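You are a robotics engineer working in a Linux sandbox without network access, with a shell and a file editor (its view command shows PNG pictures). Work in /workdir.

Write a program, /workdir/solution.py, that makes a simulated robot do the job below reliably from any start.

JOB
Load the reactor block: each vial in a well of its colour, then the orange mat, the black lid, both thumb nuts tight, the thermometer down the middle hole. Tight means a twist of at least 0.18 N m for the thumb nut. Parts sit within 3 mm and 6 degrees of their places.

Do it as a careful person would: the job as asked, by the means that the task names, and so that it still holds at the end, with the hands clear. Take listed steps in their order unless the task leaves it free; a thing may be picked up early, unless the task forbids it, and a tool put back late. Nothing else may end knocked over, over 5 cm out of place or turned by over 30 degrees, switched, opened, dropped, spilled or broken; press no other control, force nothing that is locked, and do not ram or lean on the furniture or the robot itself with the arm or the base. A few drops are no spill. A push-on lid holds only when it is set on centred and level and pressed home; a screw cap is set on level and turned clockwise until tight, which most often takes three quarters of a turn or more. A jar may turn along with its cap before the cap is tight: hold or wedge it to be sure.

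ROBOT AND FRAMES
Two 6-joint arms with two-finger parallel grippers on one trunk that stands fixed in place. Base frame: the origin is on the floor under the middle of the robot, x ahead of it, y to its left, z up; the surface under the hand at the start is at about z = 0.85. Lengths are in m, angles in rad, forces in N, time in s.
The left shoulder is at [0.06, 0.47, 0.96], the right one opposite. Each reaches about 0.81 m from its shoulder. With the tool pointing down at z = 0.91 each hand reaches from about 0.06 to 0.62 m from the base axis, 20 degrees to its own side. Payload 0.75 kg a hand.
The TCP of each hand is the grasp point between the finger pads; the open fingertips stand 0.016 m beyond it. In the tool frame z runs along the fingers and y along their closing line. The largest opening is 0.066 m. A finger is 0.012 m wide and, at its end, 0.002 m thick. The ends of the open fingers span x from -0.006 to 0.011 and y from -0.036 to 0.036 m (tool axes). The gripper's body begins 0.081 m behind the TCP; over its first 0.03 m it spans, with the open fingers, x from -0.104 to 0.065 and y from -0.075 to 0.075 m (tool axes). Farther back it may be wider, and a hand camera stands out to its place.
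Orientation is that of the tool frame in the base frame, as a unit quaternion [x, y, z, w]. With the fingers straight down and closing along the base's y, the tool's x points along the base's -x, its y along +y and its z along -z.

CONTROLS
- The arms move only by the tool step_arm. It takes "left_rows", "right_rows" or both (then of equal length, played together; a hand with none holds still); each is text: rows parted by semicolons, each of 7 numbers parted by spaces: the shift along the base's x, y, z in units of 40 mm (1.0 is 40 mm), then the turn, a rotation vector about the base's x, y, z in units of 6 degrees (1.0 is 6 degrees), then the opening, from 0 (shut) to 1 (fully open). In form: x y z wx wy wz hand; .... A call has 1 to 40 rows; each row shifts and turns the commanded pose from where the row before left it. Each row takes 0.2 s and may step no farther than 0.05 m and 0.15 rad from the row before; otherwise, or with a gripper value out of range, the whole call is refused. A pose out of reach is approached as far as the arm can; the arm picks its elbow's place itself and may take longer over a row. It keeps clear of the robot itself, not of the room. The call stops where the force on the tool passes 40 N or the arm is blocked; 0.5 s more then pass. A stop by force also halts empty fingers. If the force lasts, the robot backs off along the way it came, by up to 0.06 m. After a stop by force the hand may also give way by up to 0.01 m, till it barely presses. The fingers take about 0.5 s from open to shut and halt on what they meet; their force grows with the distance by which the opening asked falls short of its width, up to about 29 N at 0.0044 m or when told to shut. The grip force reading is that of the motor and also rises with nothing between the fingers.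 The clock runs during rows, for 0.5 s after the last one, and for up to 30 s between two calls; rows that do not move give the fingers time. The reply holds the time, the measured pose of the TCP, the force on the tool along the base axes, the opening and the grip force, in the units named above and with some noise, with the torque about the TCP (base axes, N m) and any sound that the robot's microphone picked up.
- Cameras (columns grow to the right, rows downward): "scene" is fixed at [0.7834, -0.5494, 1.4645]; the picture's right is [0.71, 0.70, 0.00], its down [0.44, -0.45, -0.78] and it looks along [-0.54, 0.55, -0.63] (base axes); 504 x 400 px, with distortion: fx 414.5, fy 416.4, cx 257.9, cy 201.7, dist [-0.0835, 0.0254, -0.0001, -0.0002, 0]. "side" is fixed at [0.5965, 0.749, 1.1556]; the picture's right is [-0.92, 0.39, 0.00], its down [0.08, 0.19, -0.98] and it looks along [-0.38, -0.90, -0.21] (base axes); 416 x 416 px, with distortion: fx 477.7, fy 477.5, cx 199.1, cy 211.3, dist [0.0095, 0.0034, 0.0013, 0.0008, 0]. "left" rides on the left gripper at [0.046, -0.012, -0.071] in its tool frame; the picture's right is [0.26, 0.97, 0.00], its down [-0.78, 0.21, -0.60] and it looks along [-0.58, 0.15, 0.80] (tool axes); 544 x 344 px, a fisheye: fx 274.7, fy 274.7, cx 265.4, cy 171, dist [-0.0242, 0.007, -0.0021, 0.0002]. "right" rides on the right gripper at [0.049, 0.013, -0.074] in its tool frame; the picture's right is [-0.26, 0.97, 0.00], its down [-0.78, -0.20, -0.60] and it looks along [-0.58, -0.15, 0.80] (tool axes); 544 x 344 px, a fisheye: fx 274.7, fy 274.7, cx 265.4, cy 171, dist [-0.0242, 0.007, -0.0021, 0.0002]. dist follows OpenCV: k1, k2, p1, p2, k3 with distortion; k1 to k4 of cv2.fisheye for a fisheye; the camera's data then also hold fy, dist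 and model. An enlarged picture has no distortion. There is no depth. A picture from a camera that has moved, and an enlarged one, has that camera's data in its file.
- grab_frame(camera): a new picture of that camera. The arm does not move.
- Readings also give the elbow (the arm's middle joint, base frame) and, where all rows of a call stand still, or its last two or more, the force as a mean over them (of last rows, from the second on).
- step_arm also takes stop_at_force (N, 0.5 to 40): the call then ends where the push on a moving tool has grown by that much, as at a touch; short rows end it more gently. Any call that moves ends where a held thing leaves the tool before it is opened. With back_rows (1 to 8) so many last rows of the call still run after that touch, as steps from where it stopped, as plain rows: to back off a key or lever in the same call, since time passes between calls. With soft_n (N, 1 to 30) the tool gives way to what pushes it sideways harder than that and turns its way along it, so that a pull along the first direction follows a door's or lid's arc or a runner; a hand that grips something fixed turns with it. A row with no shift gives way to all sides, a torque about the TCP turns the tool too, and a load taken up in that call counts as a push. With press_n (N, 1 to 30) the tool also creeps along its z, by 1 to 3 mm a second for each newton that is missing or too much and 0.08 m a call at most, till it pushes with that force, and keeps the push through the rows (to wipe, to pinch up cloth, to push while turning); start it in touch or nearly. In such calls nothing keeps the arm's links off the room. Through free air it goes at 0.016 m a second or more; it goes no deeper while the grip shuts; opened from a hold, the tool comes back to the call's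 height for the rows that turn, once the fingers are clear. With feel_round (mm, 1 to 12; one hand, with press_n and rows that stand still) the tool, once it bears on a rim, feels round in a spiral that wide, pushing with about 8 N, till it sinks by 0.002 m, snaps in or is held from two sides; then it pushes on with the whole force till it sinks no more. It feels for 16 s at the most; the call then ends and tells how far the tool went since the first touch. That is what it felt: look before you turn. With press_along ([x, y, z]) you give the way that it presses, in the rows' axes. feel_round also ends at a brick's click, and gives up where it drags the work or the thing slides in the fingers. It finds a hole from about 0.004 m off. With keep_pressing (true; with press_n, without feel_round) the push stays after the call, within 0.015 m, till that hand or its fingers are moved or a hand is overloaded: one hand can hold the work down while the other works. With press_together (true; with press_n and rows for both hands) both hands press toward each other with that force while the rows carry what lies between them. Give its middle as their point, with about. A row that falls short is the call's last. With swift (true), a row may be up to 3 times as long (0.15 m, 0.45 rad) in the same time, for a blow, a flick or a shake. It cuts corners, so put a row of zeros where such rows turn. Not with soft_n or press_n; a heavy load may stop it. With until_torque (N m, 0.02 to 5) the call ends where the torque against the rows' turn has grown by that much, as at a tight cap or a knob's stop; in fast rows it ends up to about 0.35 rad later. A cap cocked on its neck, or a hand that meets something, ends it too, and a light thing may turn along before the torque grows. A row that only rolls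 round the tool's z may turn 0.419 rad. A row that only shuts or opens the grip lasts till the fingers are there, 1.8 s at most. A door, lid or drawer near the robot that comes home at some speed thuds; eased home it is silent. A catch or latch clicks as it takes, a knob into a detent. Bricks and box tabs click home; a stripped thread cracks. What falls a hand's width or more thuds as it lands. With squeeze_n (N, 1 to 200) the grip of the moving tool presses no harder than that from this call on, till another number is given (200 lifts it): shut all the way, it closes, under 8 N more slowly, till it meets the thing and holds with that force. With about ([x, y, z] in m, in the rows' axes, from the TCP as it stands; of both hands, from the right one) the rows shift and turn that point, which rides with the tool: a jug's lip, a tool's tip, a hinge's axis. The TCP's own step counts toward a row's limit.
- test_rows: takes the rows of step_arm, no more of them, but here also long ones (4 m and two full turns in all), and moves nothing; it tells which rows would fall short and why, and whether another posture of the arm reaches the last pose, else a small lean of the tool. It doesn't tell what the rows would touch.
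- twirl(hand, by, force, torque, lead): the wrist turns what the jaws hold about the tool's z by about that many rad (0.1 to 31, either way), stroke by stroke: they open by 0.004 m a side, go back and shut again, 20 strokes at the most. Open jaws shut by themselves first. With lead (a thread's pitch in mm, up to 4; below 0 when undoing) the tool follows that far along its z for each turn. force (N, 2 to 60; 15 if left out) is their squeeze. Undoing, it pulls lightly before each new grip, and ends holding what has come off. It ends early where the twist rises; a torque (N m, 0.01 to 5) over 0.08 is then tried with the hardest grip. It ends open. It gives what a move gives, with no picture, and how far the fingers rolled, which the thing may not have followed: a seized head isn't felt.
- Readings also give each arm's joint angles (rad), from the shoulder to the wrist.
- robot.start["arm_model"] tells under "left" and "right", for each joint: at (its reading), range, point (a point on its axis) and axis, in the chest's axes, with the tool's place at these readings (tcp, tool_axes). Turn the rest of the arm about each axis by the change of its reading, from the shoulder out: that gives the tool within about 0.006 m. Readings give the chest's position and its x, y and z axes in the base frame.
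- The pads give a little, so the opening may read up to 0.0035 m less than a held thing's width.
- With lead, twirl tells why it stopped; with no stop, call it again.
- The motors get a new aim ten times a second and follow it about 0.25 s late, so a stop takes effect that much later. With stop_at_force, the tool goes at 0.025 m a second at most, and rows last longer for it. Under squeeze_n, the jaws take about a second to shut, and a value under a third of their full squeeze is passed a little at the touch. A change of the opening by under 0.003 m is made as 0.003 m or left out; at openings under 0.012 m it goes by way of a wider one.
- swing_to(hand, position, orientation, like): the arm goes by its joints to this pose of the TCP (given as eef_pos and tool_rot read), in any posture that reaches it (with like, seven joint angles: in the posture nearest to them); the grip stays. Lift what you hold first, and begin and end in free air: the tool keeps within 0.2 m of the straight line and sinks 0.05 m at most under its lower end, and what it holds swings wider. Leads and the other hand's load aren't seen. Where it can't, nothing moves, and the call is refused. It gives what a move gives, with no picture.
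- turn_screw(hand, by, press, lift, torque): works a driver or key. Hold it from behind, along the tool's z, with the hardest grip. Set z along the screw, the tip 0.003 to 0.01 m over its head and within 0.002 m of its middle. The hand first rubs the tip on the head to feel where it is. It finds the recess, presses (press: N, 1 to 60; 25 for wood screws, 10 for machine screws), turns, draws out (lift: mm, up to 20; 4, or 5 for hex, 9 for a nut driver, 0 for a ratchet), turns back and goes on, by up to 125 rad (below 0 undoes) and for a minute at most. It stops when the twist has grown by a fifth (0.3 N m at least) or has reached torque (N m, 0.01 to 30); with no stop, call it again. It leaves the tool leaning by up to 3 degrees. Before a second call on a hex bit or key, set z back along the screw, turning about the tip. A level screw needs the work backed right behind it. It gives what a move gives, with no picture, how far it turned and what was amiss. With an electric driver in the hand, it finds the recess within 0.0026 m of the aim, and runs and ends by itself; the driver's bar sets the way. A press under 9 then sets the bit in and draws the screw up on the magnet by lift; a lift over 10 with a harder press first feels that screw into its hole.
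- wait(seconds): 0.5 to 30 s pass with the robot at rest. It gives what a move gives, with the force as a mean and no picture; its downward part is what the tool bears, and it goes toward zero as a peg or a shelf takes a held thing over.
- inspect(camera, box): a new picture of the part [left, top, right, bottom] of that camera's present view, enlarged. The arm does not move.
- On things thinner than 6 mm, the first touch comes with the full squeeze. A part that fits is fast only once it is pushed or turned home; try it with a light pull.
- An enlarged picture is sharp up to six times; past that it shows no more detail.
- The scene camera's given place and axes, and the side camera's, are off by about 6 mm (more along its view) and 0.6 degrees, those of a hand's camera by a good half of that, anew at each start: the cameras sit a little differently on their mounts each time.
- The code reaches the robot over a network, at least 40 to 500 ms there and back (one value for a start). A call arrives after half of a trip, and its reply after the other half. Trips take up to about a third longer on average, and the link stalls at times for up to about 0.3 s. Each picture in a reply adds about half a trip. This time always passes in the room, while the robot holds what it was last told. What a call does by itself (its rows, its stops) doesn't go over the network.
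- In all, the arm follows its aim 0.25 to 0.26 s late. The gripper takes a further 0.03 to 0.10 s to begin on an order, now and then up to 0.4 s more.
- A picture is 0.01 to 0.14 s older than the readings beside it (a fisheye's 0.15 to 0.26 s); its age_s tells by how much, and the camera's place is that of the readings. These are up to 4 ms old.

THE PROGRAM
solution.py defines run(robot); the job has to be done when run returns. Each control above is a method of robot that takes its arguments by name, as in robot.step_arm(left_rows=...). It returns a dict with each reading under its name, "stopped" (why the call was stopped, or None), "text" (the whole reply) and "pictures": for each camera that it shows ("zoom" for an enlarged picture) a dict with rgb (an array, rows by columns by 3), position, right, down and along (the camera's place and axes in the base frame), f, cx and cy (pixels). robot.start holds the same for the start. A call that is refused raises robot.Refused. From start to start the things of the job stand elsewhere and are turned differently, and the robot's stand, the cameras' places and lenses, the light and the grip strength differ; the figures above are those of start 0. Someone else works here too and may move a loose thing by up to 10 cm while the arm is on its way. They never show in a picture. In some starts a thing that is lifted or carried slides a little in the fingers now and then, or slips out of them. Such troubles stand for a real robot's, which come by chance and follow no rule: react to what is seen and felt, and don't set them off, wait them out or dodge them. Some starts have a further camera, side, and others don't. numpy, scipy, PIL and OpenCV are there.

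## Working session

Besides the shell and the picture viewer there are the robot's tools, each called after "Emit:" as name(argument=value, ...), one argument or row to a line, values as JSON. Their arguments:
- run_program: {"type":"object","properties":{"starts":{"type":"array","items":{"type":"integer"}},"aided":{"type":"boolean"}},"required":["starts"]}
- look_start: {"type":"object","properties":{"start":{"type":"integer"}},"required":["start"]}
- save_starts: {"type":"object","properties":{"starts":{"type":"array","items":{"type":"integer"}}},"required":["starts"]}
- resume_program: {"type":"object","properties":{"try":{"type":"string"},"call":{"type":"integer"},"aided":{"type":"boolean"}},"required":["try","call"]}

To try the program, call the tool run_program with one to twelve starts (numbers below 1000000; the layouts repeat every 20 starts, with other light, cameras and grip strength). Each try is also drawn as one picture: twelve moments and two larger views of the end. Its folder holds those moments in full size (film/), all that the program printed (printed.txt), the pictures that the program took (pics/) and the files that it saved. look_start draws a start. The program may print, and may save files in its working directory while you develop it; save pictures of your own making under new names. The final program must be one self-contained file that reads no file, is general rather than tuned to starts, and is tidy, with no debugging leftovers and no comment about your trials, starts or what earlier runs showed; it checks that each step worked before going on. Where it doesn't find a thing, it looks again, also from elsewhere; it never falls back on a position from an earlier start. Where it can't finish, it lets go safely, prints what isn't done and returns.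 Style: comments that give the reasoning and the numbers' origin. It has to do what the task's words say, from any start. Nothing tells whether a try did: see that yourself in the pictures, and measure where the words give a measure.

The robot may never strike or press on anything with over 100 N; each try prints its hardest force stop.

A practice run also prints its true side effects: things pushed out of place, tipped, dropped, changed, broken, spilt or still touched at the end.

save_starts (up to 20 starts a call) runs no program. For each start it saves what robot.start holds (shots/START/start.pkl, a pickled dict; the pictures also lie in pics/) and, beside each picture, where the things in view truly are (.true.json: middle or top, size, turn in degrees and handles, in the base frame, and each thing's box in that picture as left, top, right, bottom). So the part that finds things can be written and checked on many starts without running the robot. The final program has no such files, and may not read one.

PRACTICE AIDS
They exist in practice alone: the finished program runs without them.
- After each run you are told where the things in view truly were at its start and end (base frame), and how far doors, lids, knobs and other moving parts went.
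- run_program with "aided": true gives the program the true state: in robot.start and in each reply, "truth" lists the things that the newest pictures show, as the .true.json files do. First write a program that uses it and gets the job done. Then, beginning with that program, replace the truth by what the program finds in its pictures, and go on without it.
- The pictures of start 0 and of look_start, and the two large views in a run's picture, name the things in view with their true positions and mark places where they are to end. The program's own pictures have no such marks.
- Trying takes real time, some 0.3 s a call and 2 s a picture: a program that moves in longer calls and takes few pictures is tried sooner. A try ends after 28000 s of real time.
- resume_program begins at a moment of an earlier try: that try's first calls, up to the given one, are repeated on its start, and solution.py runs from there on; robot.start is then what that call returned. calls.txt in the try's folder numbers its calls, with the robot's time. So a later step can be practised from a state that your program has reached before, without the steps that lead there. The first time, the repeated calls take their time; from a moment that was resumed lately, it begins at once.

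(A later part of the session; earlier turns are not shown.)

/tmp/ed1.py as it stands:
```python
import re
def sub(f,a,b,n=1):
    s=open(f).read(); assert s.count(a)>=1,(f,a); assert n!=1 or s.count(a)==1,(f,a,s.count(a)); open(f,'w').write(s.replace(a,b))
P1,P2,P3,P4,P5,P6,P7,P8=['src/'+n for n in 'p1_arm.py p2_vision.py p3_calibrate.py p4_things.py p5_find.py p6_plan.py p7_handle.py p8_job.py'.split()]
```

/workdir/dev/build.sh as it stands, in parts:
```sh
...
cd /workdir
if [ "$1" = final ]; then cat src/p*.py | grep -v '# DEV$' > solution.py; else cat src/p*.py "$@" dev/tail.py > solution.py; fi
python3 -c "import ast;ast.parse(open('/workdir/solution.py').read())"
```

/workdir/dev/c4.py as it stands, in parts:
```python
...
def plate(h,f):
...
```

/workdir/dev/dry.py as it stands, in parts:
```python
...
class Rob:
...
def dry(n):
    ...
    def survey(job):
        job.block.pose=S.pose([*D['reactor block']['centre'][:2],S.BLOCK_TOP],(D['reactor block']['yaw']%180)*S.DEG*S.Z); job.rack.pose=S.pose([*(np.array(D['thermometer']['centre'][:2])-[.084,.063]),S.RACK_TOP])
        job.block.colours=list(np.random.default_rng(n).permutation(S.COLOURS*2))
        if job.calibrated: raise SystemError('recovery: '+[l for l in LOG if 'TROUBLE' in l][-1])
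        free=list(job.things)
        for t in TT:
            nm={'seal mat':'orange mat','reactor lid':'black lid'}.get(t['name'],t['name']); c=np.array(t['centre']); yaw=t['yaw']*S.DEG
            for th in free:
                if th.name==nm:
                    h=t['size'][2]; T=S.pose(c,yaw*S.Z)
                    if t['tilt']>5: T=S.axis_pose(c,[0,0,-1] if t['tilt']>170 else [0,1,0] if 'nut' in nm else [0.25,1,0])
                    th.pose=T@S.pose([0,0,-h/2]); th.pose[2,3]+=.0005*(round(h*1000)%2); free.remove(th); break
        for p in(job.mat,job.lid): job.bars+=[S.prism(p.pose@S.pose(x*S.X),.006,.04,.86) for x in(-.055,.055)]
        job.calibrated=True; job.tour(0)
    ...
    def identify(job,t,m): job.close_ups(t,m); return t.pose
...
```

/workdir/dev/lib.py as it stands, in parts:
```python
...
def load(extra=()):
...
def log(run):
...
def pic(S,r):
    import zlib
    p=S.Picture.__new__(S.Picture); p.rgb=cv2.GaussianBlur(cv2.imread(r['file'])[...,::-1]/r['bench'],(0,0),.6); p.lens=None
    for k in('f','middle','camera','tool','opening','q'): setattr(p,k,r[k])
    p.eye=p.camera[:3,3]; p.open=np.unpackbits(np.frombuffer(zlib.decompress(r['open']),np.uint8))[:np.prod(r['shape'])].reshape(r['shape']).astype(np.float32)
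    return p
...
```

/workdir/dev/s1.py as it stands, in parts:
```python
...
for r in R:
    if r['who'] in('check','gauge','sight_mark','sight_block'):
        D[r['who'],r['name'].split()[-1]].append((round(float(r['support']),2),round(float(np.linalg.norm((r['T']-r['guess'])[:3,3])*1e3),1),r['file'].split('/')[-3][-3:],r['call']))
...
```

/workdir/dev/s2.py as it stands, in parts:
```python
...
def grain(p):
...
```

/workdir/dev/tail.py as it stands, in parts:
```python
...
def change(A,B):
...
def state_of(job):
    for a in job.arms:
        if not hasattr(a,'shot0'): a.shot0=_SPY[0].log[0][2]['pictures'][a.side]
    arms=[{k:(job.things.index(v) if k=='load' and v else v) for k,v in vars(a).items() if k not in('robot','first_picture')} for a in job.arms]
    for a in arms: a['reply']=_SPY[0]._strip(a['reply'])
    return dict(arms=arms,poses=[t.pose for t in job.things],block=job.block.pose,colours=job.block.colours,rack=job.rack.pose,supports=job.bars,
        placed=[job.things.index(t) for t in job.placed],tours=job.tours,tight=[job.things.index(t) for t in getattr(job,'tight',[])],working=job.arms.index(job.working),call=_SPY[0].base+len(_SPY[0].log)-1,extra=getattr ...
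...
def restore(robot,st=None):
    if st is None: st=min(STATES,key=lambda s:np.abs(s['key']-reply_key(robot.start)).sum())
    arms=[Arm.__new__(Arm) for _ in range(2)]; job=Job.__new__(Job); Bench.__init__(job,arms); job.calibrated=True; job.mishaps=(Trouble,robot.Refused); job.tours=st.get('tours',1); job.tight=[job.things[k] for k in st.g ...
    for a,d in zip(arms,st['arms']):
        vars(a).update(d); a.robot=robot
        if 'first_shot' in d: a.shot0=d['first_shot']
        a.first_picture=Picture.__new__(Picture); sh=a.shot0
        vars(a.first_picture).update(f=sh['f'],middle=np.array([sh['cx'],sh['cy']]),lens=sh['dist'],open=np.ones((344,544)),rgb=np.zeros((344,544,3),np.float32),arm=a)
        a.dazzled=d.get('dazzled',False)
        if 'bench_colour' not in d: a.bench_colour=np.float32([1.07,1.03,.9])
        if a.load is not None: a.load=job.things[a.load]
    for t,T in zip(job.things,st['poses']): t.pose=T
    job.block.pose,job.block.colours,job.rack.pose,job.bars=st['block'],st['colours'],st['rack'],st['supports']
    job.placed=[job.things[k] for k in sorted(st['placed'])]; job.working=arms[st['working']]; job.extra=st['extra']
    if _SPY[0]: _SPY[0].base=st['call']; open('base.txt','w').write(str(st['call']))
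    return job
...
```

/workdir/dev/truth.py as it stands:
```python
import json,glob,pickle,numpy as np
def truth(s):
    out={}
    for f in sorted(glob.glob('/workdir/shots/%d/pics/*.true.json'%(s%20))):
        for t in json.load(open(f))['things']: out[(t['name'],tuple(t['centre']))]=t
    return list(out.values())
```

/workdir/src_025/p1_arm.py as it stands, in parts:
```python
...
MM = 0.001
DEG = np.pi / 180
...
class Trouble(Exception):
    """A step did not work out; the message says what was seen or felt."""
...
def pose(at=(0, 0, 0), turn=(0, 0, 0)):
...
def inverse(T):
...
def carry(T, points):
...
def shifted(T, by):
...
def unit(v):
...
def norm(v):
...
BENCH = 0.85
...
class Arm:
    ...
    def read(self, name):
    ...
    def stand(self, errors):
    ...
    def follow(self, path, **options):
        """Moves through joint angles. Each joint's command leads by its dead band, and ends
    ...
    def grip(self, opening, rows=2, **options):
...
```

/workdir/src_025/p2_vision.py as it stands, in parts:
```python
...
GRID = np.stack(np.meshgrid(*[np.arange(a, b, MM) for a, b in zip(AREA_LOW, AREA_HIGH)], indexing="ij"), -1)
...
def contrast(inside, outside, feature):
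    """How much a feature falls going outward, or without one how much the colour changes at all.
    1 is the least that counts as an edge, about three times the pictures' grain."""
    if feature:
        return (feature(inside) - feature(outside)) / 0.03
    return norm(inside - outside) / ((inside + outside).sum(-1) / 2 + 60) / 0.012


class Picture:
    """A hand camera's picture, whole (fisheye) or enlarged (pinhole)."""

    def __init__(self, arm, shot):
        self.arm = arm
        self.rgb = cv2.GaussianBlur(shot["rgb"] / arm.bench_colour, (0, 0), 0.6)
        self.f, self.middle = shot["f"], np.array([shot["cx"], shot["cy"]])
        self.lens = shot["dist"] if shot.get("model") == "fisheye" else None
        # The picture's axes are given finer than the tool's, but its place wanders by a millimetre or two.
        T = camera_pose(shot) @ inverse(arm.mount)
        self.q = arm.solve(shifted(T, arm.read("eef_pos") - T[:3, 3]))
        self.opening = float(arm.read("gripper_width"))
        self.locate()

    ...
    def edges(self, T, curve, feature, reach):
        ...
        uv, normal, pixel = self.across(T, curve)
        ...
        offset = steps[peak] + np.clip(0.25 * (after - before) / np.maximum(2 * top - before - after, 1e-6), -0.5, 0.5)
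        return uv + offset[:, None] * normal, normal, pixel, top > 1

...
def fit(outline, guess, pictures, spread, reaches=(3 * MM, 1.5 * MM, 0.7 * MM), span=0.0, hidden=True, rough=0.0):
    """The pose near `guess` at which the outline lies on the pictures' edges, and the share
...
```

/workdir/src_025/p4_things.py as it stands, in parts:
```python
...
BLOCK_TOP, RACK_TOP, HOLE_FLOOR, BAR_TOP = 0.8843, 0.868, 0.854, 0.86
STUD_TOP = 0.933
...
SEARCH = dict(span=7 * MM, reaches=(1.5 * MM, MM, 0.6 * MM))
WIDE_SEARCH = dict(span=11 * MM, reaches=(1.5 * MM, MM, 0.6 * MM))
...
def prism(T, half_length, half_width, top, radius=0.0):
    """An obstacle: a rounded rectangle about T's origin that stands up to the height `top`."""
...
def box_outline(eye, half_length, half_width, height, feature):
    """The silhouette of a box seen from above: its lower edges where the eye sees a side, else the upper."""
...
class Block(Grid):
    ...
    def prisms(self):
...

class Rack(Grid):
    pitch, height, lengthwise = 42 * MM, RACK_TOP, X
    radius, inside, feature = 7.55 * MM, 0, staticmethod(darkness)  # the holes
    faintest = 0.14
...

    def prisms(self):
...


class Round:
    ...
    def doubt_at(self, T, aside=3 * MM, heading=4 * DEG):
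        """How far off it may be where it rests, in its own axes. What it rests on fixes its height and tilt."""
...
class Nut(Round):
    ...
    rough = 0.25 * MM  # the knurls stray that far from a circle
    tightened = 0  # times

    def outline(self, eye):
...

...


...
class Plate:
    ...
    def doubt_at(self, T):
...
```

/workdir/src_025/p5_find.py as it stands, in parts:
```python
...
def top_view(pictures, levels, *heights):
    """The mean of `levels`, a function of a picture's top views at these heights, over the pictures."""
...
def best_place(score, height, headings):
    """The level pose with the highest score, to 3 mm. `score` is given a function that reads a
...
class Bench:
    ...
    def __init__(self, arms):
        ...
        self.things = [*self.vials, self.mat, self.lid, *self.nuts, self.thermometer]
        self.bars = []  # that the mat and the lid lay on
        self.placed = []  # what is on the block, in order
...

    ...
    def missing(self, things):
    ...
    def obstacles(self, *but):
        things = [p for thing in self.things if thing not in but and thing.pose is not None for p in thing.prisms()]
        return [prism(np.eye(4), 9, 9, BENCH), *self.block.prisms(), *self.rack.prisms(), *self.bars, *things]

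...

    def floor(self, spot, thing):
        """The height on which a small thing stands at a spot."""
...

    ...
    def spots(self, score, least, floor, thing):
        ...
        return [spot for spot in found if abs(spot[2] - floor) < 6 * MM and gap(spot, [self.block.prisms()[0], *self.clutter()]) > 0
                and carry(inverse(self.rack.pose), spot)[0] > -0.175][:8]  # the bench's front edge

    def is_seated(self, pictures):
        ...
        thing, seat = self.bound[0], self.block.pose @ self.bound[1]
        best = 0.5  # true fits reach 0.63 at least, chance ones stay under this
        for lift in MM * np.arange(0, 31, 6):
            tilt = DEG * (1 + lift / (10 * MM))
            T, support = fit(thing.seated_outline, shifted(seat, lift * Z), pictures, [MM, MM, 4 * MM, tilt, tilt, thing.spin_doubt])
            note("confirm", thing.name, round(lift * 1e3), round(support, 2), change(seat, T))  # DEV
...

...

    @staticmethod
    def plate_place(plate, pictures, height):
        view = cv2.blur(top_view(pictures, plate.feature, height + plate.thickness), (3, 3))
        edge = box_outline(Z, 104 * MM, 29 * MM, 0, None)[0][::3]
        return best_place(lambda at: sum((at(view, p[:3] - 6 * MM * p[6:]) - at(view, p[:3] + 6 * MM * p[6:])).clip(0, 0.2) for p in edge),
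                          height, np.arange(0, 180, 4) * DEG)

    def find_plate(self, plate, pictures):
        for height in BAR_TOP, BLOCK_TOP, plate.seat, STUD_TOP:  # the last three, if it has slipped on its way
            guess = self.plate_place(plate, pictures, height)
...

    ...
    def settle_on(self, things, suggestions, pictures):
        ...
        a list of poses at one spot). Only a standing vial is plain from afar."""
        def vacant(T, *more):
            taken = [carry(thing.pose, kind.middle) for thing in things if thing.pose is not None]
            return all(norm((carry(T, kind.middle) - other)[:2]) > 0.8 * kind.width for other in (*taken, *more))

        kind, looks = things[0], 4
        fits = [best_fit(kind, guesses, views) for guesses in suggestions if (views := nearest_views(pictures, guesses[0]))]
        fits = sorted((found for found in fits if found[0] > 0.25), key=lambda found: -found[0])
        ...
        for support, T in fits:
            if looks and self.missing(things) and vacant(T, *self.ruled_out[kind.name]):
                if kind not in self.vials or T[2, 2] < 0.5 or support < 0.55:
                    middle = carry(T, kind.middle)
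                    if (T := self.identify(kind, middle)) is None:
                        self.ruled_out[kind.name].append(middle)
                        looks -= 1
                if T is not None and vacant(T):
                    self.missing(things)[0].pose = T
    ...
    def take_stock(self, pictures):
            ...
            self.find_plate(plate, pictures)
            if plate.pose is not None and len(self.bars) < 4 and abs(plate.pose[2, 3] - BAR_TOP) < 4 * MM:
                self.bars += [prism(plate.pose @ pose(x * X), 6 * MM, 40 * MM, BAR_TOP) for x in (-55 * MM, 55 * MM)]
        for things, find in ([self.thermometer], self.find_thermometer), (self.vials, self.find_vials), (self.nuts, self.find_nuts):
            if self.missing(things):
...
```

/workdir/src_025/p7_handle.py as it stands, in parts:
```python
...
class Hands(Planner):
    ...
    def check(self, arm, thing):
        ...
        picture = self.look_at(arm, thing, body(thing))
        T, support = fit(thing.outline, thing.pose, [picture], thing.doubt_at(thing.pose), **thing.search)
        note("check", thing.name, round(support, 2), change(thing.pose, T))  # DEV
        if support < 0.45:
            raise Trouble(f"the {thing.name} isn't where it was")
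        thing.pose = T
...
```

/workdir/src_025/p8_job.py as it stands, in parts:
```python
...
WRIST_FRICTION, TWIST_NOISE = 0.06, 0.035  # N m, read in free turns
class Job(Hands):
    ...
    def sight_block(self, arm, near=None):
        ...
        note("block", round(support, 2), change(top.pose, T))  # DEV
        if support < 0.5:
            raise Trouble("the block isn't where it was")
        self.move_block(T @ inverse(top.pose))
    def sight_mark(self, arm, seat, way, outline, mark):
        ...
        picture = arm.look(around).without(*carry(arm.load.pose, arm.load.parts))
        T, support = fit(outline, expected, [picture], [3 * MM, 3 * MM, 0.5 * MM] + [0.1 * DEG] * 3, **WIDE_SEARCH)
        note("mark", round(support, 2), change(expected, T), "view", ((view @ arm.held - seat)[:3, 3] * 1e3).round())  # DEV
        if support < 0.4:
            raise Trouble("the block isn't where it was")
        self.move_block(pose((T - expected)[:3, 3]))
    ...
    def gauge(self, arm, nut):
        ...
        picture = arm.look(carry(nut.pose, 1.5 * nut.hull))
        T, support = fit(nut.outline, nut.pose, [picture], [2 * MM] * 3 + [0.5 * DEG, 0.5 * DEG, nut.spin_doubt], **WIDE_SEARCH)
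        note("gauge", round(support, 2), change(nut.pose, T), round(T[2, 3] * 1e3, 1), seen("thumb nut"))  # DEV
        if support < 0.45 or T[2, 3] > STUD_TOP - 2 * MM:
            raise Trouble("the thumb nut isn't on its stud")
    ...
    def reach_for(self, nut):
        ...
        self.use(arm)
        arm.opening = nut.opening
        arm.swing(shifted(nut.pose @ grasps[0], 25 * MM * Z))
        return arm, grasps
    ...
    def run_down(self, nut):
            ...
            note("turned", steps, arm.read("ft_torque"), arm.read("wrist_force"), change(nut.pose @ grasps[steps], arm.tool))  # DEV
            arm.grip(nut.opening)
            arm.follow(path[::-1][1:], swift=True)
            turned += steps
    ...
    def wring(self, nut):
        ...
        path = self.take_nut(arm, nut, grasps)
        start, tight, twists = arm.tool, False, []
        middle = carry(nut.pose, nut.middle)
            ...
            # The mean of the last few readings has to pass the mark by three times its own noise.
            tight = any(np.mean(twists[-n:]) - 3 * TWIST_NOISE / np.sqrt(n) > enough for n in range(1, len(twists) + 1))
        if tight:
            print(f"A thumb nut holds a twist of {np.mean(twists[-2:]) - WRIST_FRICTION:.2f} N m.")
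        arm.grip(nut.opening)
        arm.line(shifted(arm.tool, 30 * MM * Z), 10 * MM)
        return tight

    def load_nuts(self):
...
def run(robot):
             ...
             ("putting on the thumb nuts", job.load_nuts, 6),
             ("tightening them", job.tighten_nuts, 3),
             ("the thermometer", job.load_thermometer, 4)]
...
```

```bash
cd /workdir; cat > /tmp/x.py <<'EOF'
import sys; sys.path.insert(0,'dev')
from lib import *
L=log('026_start501')
for i in (539,540,926,927,928,930,931):
    n,k,r=L[i]; h='right' if i<900 else 'left'
    print(i,n,len(k.get(h+'_rows','').split(';')),r.get('time'),r[h+'_eef_pos'],r[h+'_gripper_width'],r[h+'_grip_force'],(r.get('stopped') or '')[:40],r.get('sound'))
import collections
for f in sorted(glob.glob('runs/02[346]_*')):
    L=pickle.load(open(f+'/log.pkl','rb')); c=collections.Counter()
    for n,k,r in L:
        t=r.get('text','')
        for w in('thud','crack','click','left the tool'):
            if w in t: c[w]+=1
    if c: print(f,dict(c))
EOF
timeout 200 python3 /tmp/x.py; grep -h ' load ' runs/02[346]_*/notes.txt | wc -l; for f in runs/026_*; do echo -n "$f: "; grep ' load ' $f/notes.txt | awk '{n=NF; for(i=1;i<=NF;i++) if($i=="/") k=i; d=sqrt($(k-1)^2+$(k-2)^2+$(k-3)^2); a=sqrt($(k+1)^2+$(k+2)^2+$(k+3)^2); if(d>3||a>5) printf "%s:%s %.1fmm %.0fdeg; ",$1,$5,d,a}'; echo; done
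```

```text
539 step_arm 2 933.1 [0.488, -0.1146, 0.8765] 0.0578 15.7  None
540 step_arm 7 935.5 [0.4875, -0.1151, 0.9158] 0.0308 0.2 stopped in row 7 (right hand): the held  None
926 step_arm 2 1557.6 [0.3662, 0.0829, 0.8731] 0.026 26.9  None
927 step_arm 6 1559.7 [0.3669, 0.0822, 0.8984] 0.026 27.0  None
928 step_arm 1 1560.5 [0.3664, 0.0821, 0.8986] 0.026 27.0  None
930 inspect 1 None [0.3664, 0.0821, 0.8987] 0.026 27.3  None
931 step_arm 7 1563.9 [0.3692, 0.0819, 0.9856] 0.0 19.4 stopped in row 7 (left hand): the held t None
runs/023_start307 {'left the tool': 1}
runs/024_start400 {'left the tool': 7}
runs/024_start407 {'left the tool': 1}
runs/026_start501 {'left the tool': 2}
1629
runs/026_start501: 712:mat 4.2mm 1deg; 
runs/026_start502: 802:nut 2.2mm 6deg; 
runs/026_start505: 953:nut 4.5mm 11deg; 958:nut 4.4mm 9deg; 
runs/026_start509: 662:mat 0.8mm 11deg; 991:nut 2.2mm 7deg; 
runs/026_start512: 385:vial 3.9mm 2deg; 1280:0.69 3.9mm 4deg; 
runs/026_start513: 861:nut 2.9mm 10deg; 1078:0.84 3.7mm 2deg; 
runs/026_start516: 
runs/026_start519: 
runs/026_start520: 
runs/026_start523: 
runs/026_start524: 658:mat 3.8mm 1deg; 
runs/026_start538: 
```

```bash
cd /workdir; for r in 023_start307 024_start407; do grep -B3 -A1 'left the tool' runs/$r/notes.txt | cut -c1-170; done; cat > /tmp/x.py <<'EOF'
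import sys; sys.path.insert(0,'dev')
from lib import *
for run in('023_start307','024_start407'):
  L=log(run)
  for i,(n,k,r) in enumerate(L):
    if 'left the tool' in r.get('text',''):
        for j in (i-2,i-1,i):
            n,k,r=L[j]; h='right' if 'right_rows' in L[i][1] else 'left'
            print(j,n,len(k.get(h+'_rows','').split(';')),r.get('time'),r[h+'_eef_pos'],r[h+'_gripper_width'],(r.get('stopped') or '')[:40])
print(L[i][2]['text'][:600])
EOF
timeout 200 python3 /tmp/x.py
```

```text
1053 1973 check black lid 1.0 -0.2 -1.0 0.6 / -0.3 0.1 0.1
1054 1975   aim 0 [[0.8, -0.3], [0.8, -0.5]] 16.2 q3 1.81
1056 1979 grip black lid 0.058 33.9 -1.0 0.1 0.7 / 0.0 0.1 -0.3
1057 1982 TROUBLE the right arm stopped: stopped in row 7 (right hand): the held thing left the tool; the commanded pose is now the measured one
1137 2103 find block 0.92 0.3 0.5 -0.3 / 0.1 0.2 0.0
1091 1942 wring stopped in row 3 (right hand): the torque grew by the amount asked; the commanded pose is now the measured one 0.2 0.9 -0.1 / 0.3 -0.1 -1.8 [-0.27  0.26 -
1092 1943   push 0.27 0.1 1.0 -0.1 / 0.3 -0.1 -1.8
1093 1944   push 0.37 0.5 0.8 -0.0 / 0.3 -0.2 -4.1
1094 1946 TROUBLE the right arm stopped: stopped in row 2 (right hand): the held thing left the tool; the commanded pose is now the measured one
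1169 2055 find block 0.81 -9.2 -0.9 -0.7 / 0.0 0.1 5.5
1055 step_arm 8 1978.1 [0.3228, -0.1606, 0.8779] 0.066 
1056 step_arm 2 1979.5 [0.323, -0.1606, 0.878] 0.058 
1057 step_arm 7 1982.2 [0.3233, -0.1616, 0.9188] 0.0 stopped in row 7 (right hand): the held 
1092 step_arm 2 1943.8 [0.4382, -0.0574, 0.9387] 0.0239 
1093 step_arm 2 1944.9 [0.4386, -0.0576, 0.9388] 0.0239 
1094 step_arm 2 1946.6 [0.4365, -0.0559, 0.94] 0.0 stopped in row 2 (right hand): the held 
time: 2198.7
left_eef_pos: [0.2153, 0.5252, 1.0874]
left_tool_rot: [-0.052, 0.999, 0.012, -0.003]
left_wrist_force: [-2.1, -1.9, -3.1]
left_ft_torque: [0.09, -0.3, -0.02]
left_gripper_width: 0.0483
left_grip_force: 0.0
left_joint angles: [-0.311, -0.637, 0.0, 2.039, -0.026, 1.742, -0.211]
left_elbow: [-0.0639, 0.43, 1.2369]
right_eef_pos: [0.222, -0.517, 1.0781]
right_tool_rot: [-0.022, 1.0, 0.005, 0.007]
right_wrist_force: [-0.7, -0.2, 0.6]
right_ft_torque: [-0.06, 0.0, -0.02]
right_gripper_width: 0.0483
right_grip_force: 0.0
right_joint angles: [-0.3, -0.637, 0.0, 2.068, 0.014, 1.7, -0.342]
```

```bash
cd /workdir; cat > /tmp/e.py <<'EOF'
exec(open('/tmp/ed1.py').read())
# grain
sub(P2,'''    1 is the least that counts as an edge, about three times the pictures' grain."""''','''    1 is the least that counts as an edge, about three times a usual picture's grain."""''')
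sub(P2,'''

class Picture:''','''

def faintest_edge(rgb):
    """The least change of colour that counts as an edge here: in a grainy picture, chance passes 1."""
    return max(1, 6 * np.percentile(contrast(rgb[::4, :-2], rgb[::4, 2:], None), 25))


class Picture:''')
sub(P2,'''        self.f, self.middle = shot["f"], np.array([shot["cx"], shot["cy"]])
''','''        self.faintest = faintest_edge(self.rgb)
        self.f, self.middle = shot["f"], np.array([shot["cx"], shot["cy"]])
''')
sub(P2,"normal, pixel, top > 1","normal, pixel, top > (1 if feature else self.faintest)")
sub('dev/lib.py',"p.lens=None\n","p.lens=None; p.faintest=S.faintest_edge(p.rgb)\n")
# thresholds
sub(P7,"thing.doubt_at(thing.pose), **thing.search)","thing.doubt_at(thing.pose), rough=thing.rough, **thing.search)")
sub(P7,"""        if support < 0.45:
            raise Trouble(f"the {thing.name} isn't where it was")""","""        if support < 0.55:
            raise Trouble(f"the {thing.name} isn't where it was")""")
sub(P8,"[0.5 * DEG, 0.5 * DEG, nut.spin_doubt], **WIDE_SEARCH)","[0.5 * DEG, 0.5 * DEG, nut.spin_doubt], rough=nut.rough, **WIDE_SEARCH)")
sub(P8,"if support < 0.45 or T[2, 3] > STUD_TOP","if support < 0.6 or T[2, 3] > STUD_TOP")
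sub(P5,"best = 0.5  # true fits reach 0.63 at least, chance ones stay under this","best = 0.6  # true fits reach 0.75 at least, chance ones stay under this")
sub(P5,"[MM, MM, 4 * MM, tilt, tilt, thing.spin_doubt])","[MM, MM, 4 * MM, tilt, tilt, thing.spin_doubt],\n                             rough=thing.rough)")
# marks
sub(P8,"""        T, support = fit(outline, expected, [picture], [3 * MM, 3 * MM, 0.5 * MM] + [0.1 * DEG] * 3, **WIDE_SEARCH)
""","""        T, support = find_mark(outline, expected, picture)
""")
sub(P8,"""        if support < 0.4:
            raise Trouble("the block isn't where it was")""","""        if support < 0.5:
            raise Trouble("the block isn't where it was")""")
sub(P4,'''

class Rack(Grid):''','''

def find_mark(outline, expected, picture):
    """Fits a stud or a hole at a known height. A stud's flanks fit just as well nearer or farther, so these are tried too."""
    doubt = [3 * MM, 3 * MM, 0.5 * MM] + [0.1 * DEG] * 3
    T, _ = fit(outline, expected, [picture], doubt, **WIDE_SEARCH)
    nearer = unit((picture.eye - T[:3, 3]) * [1, 1, 0])
    guesses = [shifted(T, step * MM * nearer) for step in (0, -2, 2, -4, 4)]
    return max((fit(outline, guess, [picture], doubt, SEARCH["reaches"], rough=0.1 * MM) for guess in guesses), key=lambda found: found[1])


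class Rack(Grid):''')
# supports
sub(P5,"self.bars = []  # that the mat and the lid lay on","self.stands = {}  # that the mat and the lid lay on: two bars and a spine each")
sub(P5,"*self.rack.prisms(), *self.bars, *things]","*self.rack.prisms(), *sum(self.stands.values(), []), *things]")
sub(P5,"""            if plate.pose is not None and len(self.bars) < 4 and abs(plate.pose[2, 3] - BAR_TOP) < 4 * MM:
                self.bars += [prism(plate.pose @ pose(x * X), 6 * MM, 40 * MM, BAR_TOP) for x in (-55 * MM, 55 * MM)]
""","""            if plate.pose is not None and abs(plate.pose[2, 3] - BAR_TOP) < 4 * MM:
                bars = [prism(plate.pose @ pose(x * X), 6 * MM, 40 * MM, BAR_TOP) for x in (-55 * MM, 55 * MM)]
                self.stands.setdefault(plate.name, [*bars, prism(plate.pose, 55 * MM, 6 * MM, BAR_TOP)])
""")
sub('dev/tail.py',"supports=job.bars","supports=job.stands"); sub('dev/tail.py',"job.rack.pose,job.bars=","job.rack.pose,job.stands=")
sub('dev/dry.py',"job.bars+=[S.prism(p.pose@S.pose(x*S.X),.006,.04,.86) for x in(-.055,.055)]","job.stands[p.name]=[S.prism(p.pose@S.pose(x*S.X),.006,.04,.86) for x in(-.055,.055)]+[S.prism(p.pose,.055,.006,.86)]")
# plate search
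sub(P5,'''    def floor(self, spot, thing):''','''    def from_edge(self, points):
        """How far these places lie behind the bench's front edge. Before it is the robot's dark stand."""
        return (points[..., :2] - self.rack.pose[:2, 3]) @ self.rack.pose[:2, 0] + 0.175

    def floor(self, spot, thing):''')
sub(P5,"""                and carry(inverse(self.rack.pose), spot)[0] > -0.175][:8]  # the bench's front edge""","""                and self.from_edge(spot) > 0][:8]""")
sub(P5,'''    @staticmethod
    def plate_place(plate, pictures, height):
        view = cv2.blur(top_view(pictures, plate.feature, height + plate.thickness), (3, 3))
        edge = box_outline(Z, 104 * MM, 29 * MM, 0, None)[0][::3]
        return best_place(lambda at: sum((at(view, p[:3] - 6 * MM * p[6:]) - at(view, p[:3] + 6 * MM * p[6:])).clip(0, 0.2) for p in edge),
                          height, np.arange(0, 180, 4) * DEG)
''','''    def plate_place(self, plate, pictures, height):
        """The place on the bench where the plate's colour falls off most all round its edge."""
        view = cv2.blur(top_view(pictures, plate.feature, height + plate.thickness), (3, 3))
        edge, on_bench = box_outline(Z, 104 * MM, 29 * MM, 0, None)[0][::3], self.from_edge(GRID) > 25 * MM

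        def score(at):
            falls = (at(view, p[:3] - 6 * MM * p[6:]) - at(view, p[:3] + 6 * MM * p[6:]) for p in edge)
            return at(on_bench, np.zeros(3)) * sum(fall.clip(0, 0.2) for fall in falls)

        return best_place(score, height, np.arange(0, 180, 4) * DEG)
''')
sub(P5,"for height in BAR_TOP, BLOCK_TOP, plate.seat, STUD_TOP:  # the last three, if it has slipped on its way","for height in BAR_TOP, BENCH, BLOCK_TOP, plate.seat, STUD_TOP:  # all but the first, if it has slipped on its way")
# ruled out
sub(P5,'''        def vacant(T, *more):
            taken = [carry(thing.pose, kind.middle) for thing in things if thing.pose is not None]
            return all(norm((carry(T, kind.middle) - other)[:2]) > 0.8 * kind.width for other in (*taken, *more))

        kind, looks = things[0], 4
''','''        def vacant(T):
            taken = [carry(thing.pose, kind.middle) for thing in things if thing.pose is not None]
            return all(norm((carry(T, kind.middle) - other)[:2]) > 0.8 * kind.width for other in taken)

        kind, looks, ruled_out = things[0], 4, self.ruled_out[things[0].name]
''')
sub(P5,'''            if looks and self.missing(things) and vacant(T, *self.ruled_out[kind.name]):
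                if kind not in self.vials or T[2, 2] < 0.5 or support < 0.55:
                    middle = carry(T, kind.middle)
                    if (T := self.identify(kind, middle)) is None:
                        self.ruled_out[kind.name].append(middle)
                        looks -= 1
''','''            if self.missing(things) and vacant(T):
                if kind not in self.vials or T[2, 2] < 0.5 or support < 0.55:
                    middle = carry(T, kind.middle)
                    if not looks or any(norm((middle - other)[:2]) < 6 * MM for other in ruled_out):
                        continue
                    if (T := self.identify(kind, middle)) is None:
                        ruled_out.append(middle)
                        looks -= 1
''')
# sweep
sub(P4,"    tightened = 0  # times\n","    sweep = 52 * MM  # the opening to go back round it with: a stroke may leave the hand 6 mm off its middle\n    tightened = 0  # times\n")
sub(P8,"        arm.opening = nut.opening\n","        arm.opening = nut.sweep\n")
sub(P8,"""            arm.grip(nut.opening)
            arm.follow(path[::-1]""","""            arm.grip(nut.sweep)
            arm.follow(path[::-1]""")
sub(P8,"""        if tight:
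            print(f"A thumb nut holds a twist of {np.mean(twists[-2:]) - WRIST_FRICTION:.2f} N m.")
        arm.grip(nut.opening)
""","""        if tight:
            print(f"A thumb nut holds a twist of {tight[0] - WRIST_FRICTION:.2f} N m.")
        arm.grip(nut.sweep)
""")
sub(P8,"""            tight = any(np.mean(twists[-n:]) - 3 * TWIST_NOISE / np.sqrt(n) > enough for n in range(1, len(twists) + 1))
""","""            tight = [np.mean(twists[-n:]) for n in range(len(twists), 0, -1) if np.mean(twists[-n:]) - 3 * TWIST_NOISE / np.sqrt(n) > enough]
""")
sub(P8,"start, tight, twists = arm.tool, False, []","start, twists, tight = arm.tool, [], []")
sub(P8,"        return tight\n","        return bool(tight)\n")
sub(P8,'job.tighten_nuts, 3)','job.tighten_nuts, 5)')
EOF
python3 /tmp/e.py; cat > dev/s4.py <<'EOF'
from lib import *
S=load(); from collections import defaultdict; D=defaultdict(list)
R=[r for f in sorted(glob.glob('dev/cache2/02[346]*')) for r in pickle.load(open(f,'rb')) if r['who']=='sight_mark']
for r in R:
    p=pic(S,r); T,s=S.find_mark(getattr(S,r['name']),r['guess'],p); d=S.norm((T-r['T'])[:3,3])*1e3
    D[r['name']].append((s,d))
    if d>.5 or s<.62: print(r['file'].split('/')[-3][-3:],r['call'],r['name'],round(r['support'],2),round(s,2),round(d,1),S.change(r['guess'],T))
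for k,v in D.items(): print(k,len(v),np.percentile(v,[0,5,50,95],axis=0).T)
EOF
OMP_NUM_THREADS=1 timeout 500 python3 dev/s4.py
```

```text
301 894 stud_outline 0.26 0.9 11.3 -10.6 2.6 0.4 / 0.0 0.0 -0.0
301 1270 hole_outline 0.0 0.0 0.0 0.0 0.0 0.0 / 0.0 0.0 0.0
301 1317 hole_outline 0.0 0.0 0.0 0.0 0.0 0.0 / 0.0 0.0 0.0
301 1370 hole_outline 0.0 0.0 14.5 3.1 -13.3 4.8 / 0.0 0.0 0.0
301 1420 hole_outline 0.0 0.0 0.0 0.0 0.0 0.0 / 0.0 0.0 0.0
302 1129 hole_outline 0.0 0.0 0.0 0.0 0.0 0.0 / 0.0 0.0 0.0
302 1177 hole_outline 0.0 0.0 0.0 0.0 0.0 0.0 / 0.0 0.0 0.0
302 1229 hole_outline 0.0 0.0 0.0 0.0 0.0 0.0 / 0.0 0.0 0.0
302 1279 hole_outline 0.0 0.0 0.0 0.0 0.0 0.0 / 0.0 0.0 0.0
304 1042 hole_outline 0.0 0.0 0.0 0.0 0.0 0.0 / 0.0 0.0 0.0
304 1093 hole_outline 0.0 0.0 0.0 0.0 0.0 0.0 / 0.0 0.0 0.0
304 1147 hole_outline 0.0 0.0 11.3 5.7 9.5 2.4 / 0.0 0.0 0.0
304 1197 hole_outline 0.0 0.0 0.0 0.0 0.0 0.0 / 0.0 0.0 0.0
304 1253 hole_outline 0.0 0.0 0.0 0.0 0.0 0.0 / 0.0 0.0 0.0
309 1108 hole_outline 0.0 0.0 0.0 0.0 0.0 0.0 / 0.0 0.0 0.0
309 1168 hole_outline 0.0 0.0 0.0 0.0 0.0 0.0 / 0.0 0.0 0.0
309 1219 hole_outline 0.0 0.0 0.0 0.0 0.0 0.0 / 0.0 0.0 0.0
309 1279 hole_outline 0.0 0.0 0.0 0.0 0.0 0.0 / 0.0 0.0 0.0
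309 1327 hole_outline 0.0 0.0 0.0 0.0 0.0 0.0 / 0.0 0.0 0.0
312 1245 hole_outline 0.0 0.0 0.0 0.0 0.0 0.0 / 0.0 0.0 0.0
312 1296 hole_outline 0.0 0.0 0.0 0.0 0.0 0.0 / 0.0 0.0 0.0
312 1346 hole_outline 0.0 0.0 10.6 -8.1 -5.7 -3.8 / 0.0 0.0 0.0
312 1393 hole_outline 0.0 0.0 0.0 0.0 0.0 0.0 / 0.0 0.0 0.0
312 1443 hole_outline 0.0 0.0 0.0 0.0 0.0 0.0 / 0.0 0.0 0.0
313 1120 hole_outline 0.54 0.59 0.4 -9.8 -2.3 0.2 / -0.0 -0.0 -0.0
316 1235 hole_outline 0.0 0.0 0.0 0.0 0.0 0.0 / 0.0 0.0 0.0
316 1291 hole_outline 0.0 0.0 0.0 0.0 0.0 0.0 / 0.0 0.0 0.0
316 1344 hole_outline 0.0 0.0 0.0 0.0 0.0 0.0 / 0.0 0.0 0.0
316 1396 hole_outline 0.0 0.0 0.0 0.0 0.0 0.0 / 0.0 0.0 0.0
316 1445 hole_outline 0.0 0.0 0.0 0.0 0.0 0.0 / 0.0 0.0 0.0
317 2244 stud_outline 0.55 0.88 4.4 0.9 -0.9 -0.2 / -0.0 0.0 -0.0
317 2257 stud_outline 0.47 0.88 5.1 4.2 -0.8 0.0 / -0.0 0.0 0.0
317 2728 hole_outline 0.0 0.34 18.2 12.8 4.6 0.2 / -0.0 -0.0 -0.0
404 1171 hole_outline 0.81 0.97 0.7 -0.2 0.8 0.5 / -0.0 -0.0 -0.0
509 1304 hole_outline 0.88 0.97 0.5 1.0 -0.3 0.5 / -0.0 -0.0 -0.0
512 744 stud_outline 0.67 0.95 3.9 -1.3 -1.0 -0.3 / 0.0 0.0 -0.0
512 757 stud_outline 0.69 0.98 3.5 0.3 -3.7 -0.1 / 0.0 -0.0 -0.0
512 773 stud_outline 0.67 0.86 3.6 0.4 -3.6 -0.2 / 0.0 0.0 -0.0
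512 785 stud_outline 0.69 0.86 3.8 0.5 -3.9 -0.1 / 0.0 -0.0 -0.0
512 798 stud_outline 0.69 0.9 3.6 0.1 -4.0 -0.1 / 0.0 0.0 -0.0
512 810 stud_outline 0.62 0.95 3.8 0.4 -3.5 -0.1 / 0.0 -0.0 -0.0
512 821 stud_outline 0.57 0.86 4.0 0.6 -4.1 -0.1 / 0.0 -0.0 0.0
512 832 stud_outline 0.69 0.88 3.6 0.4 -3.8 -0.0 / 0.0 -0.0 -0.0
512 1289 hole_outline 0.62 0.72 0.6 -2.1 -1.6 0.7 / -0.0 0.0 -0.0
516 1055 hole_outline 0.72 0.91 0.5 -0.4 -0.0 0.7 / 0.0 0.0 -0.0
519 1409 hole_outline 0.78 0.94 0.5 0.3 -1.7 0.7 / -0.0 -0.0 -0.0
523 1187 hole_outline 0.5 0.69 0.5 0.2 -0.5 0.7 / -0.0 -0.0 0.0
524 1079 hole_outline 0.72 0.97 0.7 -0.7 0.6 0.8 / -0.0 -0.0 -0.0
538 1349 hole_outline 0.78 0.94 0.6 -2.4 1.2 0.6 / -0.0 -0.0 -0.0
stud_outline 91 [[0.81 0.83 0.93 1.  ]
 [0.   0.01 0.1  3.83]]
hole_outline 57 [[ 0.    0.    0.34  0.97]
 [ 0.    0.    0.16 10.72]]
```

```bash
cd /workdir; ls; ls src dev | head -150; wc -l src/*.py; cat dev/build.sh
```

```text
dev
pics
runs
shots
solution.py
src
src_023
src_024
src_025
start0
v
dev:
a1.py
a2.py
a3.py
a4.py
a5.py
a6.py
a7.py
a8.py
a9.py
b1.py
b2.py
b3.py
b4.py
b5.py
b6.py
b7.py
b8.py
base.py
build.sh
c1.py
c2.py
c3.py
c4.py
c5.py
c6.py
c7.py
c8.py
c9.py
cache
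cache2
cal1.pkl
cal9.pkl
d1.py
d2.py
d3.py
d4.py
d5.py
d6.py
dry.py
e1.py
e2.py
e3.py
e4.py
e5.py
e6.py
e7.py
e8.py
e9.py
f1.py
f2.py
f3.py
f4.py
f5.py
f6.py
f7.py
fake.py
g1.py
g2.py
g3.py
g4.py
g5.py
h0.py
h1.py
h2.py
h3.py
h4.py
h4p.sh
h5.py
h6.py
h7.py
h8.py
i1.py
i2.py
i3.py
i4.py
j1.py
j2.py
k1.py
k2.py
k3.py
k4.py
k5.py
k6.py
k7.py
lib.py
m1.py
m10.py
m11.py
m2.py
m3.py
m4.py
m5.py
m6.py
m7.py
m8.py
m9.py
mkres.py
mont.py
montage.py
plot.py
replay.py
s1.py
s2.py
s3.py
s3r.py
s4.py
t1.py
t2.py
t3.py
t4.py
t5.py
tail.py
tm.py
truth.py
vis0.py
w1.py

src:
p1_arm.py
p2_vision.py
p3_calibrate.py
p4_things.py
p5_find.py
p6_plan.py
p7_handle.py
p8_job.py
   402 src/p1_arm.py
   269 src/p2_vision.py
   158 src/p3_calibrate.py
   267 src/p4_things.py
   310 src/p5_find.py
    94 src/p6_plan.py
   144 src/p7_handle.py
   296 src/p8_job.py
  1940 total
#!/bin/sh
# usage: build.sh [extra dev files]; "final" = no harness
cd /workdir
if [ "$1" = final ]; then cat src/p*.py | grep -v '# DEV$' > solution.py; else cat src/p*.py "$@" dev/tail.py > solution.py; fi
python3 -c "import ast;ast.parse(open('/workdir/solution.py').read())"
```

```bash
cd /workdir; cat dev/m10.py; cat dev/h4p.sh; ps aux | grep python | head
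```

```text
from lib import *
S=load(); LOG=[]; S.note=lambda *a:LOG.append(a); S.checkpoint=lambda *a:None; S.seen=lambda n:''
R=[r for f in sorted(glob.glob('dev/cache2/024*')) for r in pickle.load(open(f,'rb'))]
MM=.001; from collections import defaultdict
st=defaultdict(list); seen=set()
for r in R:
    if r['file'] in seen or r['who']!='is_seated': continue
    seen.add(r['file']); b=bench_of(S,r); p=pic(S,r); t=b.things[r['thing']]; tag=r['file'].split('/')[-3][-3:],r['call']
    seat=r['guess']; b.bound=t,S.inverse(b.block.pose)@seat; LOG.clear(); t.pose=seat.copy(); ok=b.is_seated([p]); st[t.name.split()[-1]].append([LOG[0][3],max(l[3] for l in LOG[1:]),float(LOG[0][4].split()[2])])
    if not ok: print(tag,t.name,ok,[(l[2],l[3],l[4].split()[2]) for l in LOG])
for k,v in st.items(): print(k,len(v),np.percentile(np.array(v,float),[0,5,50,95,100],axis=0).T.round(2).tolist())
#!/bin/sh
# runs a script over all cached surveys on two CPUs
cd /workdir; ls dev/cache | sed 's/.pkl//' | OMP_NUM_THREADS=1 xargs -P2 -n2 python3 "$@"
agent    11655  0.0  0.0   4320  2684 ?        S    12:34   0:00 grep python
```

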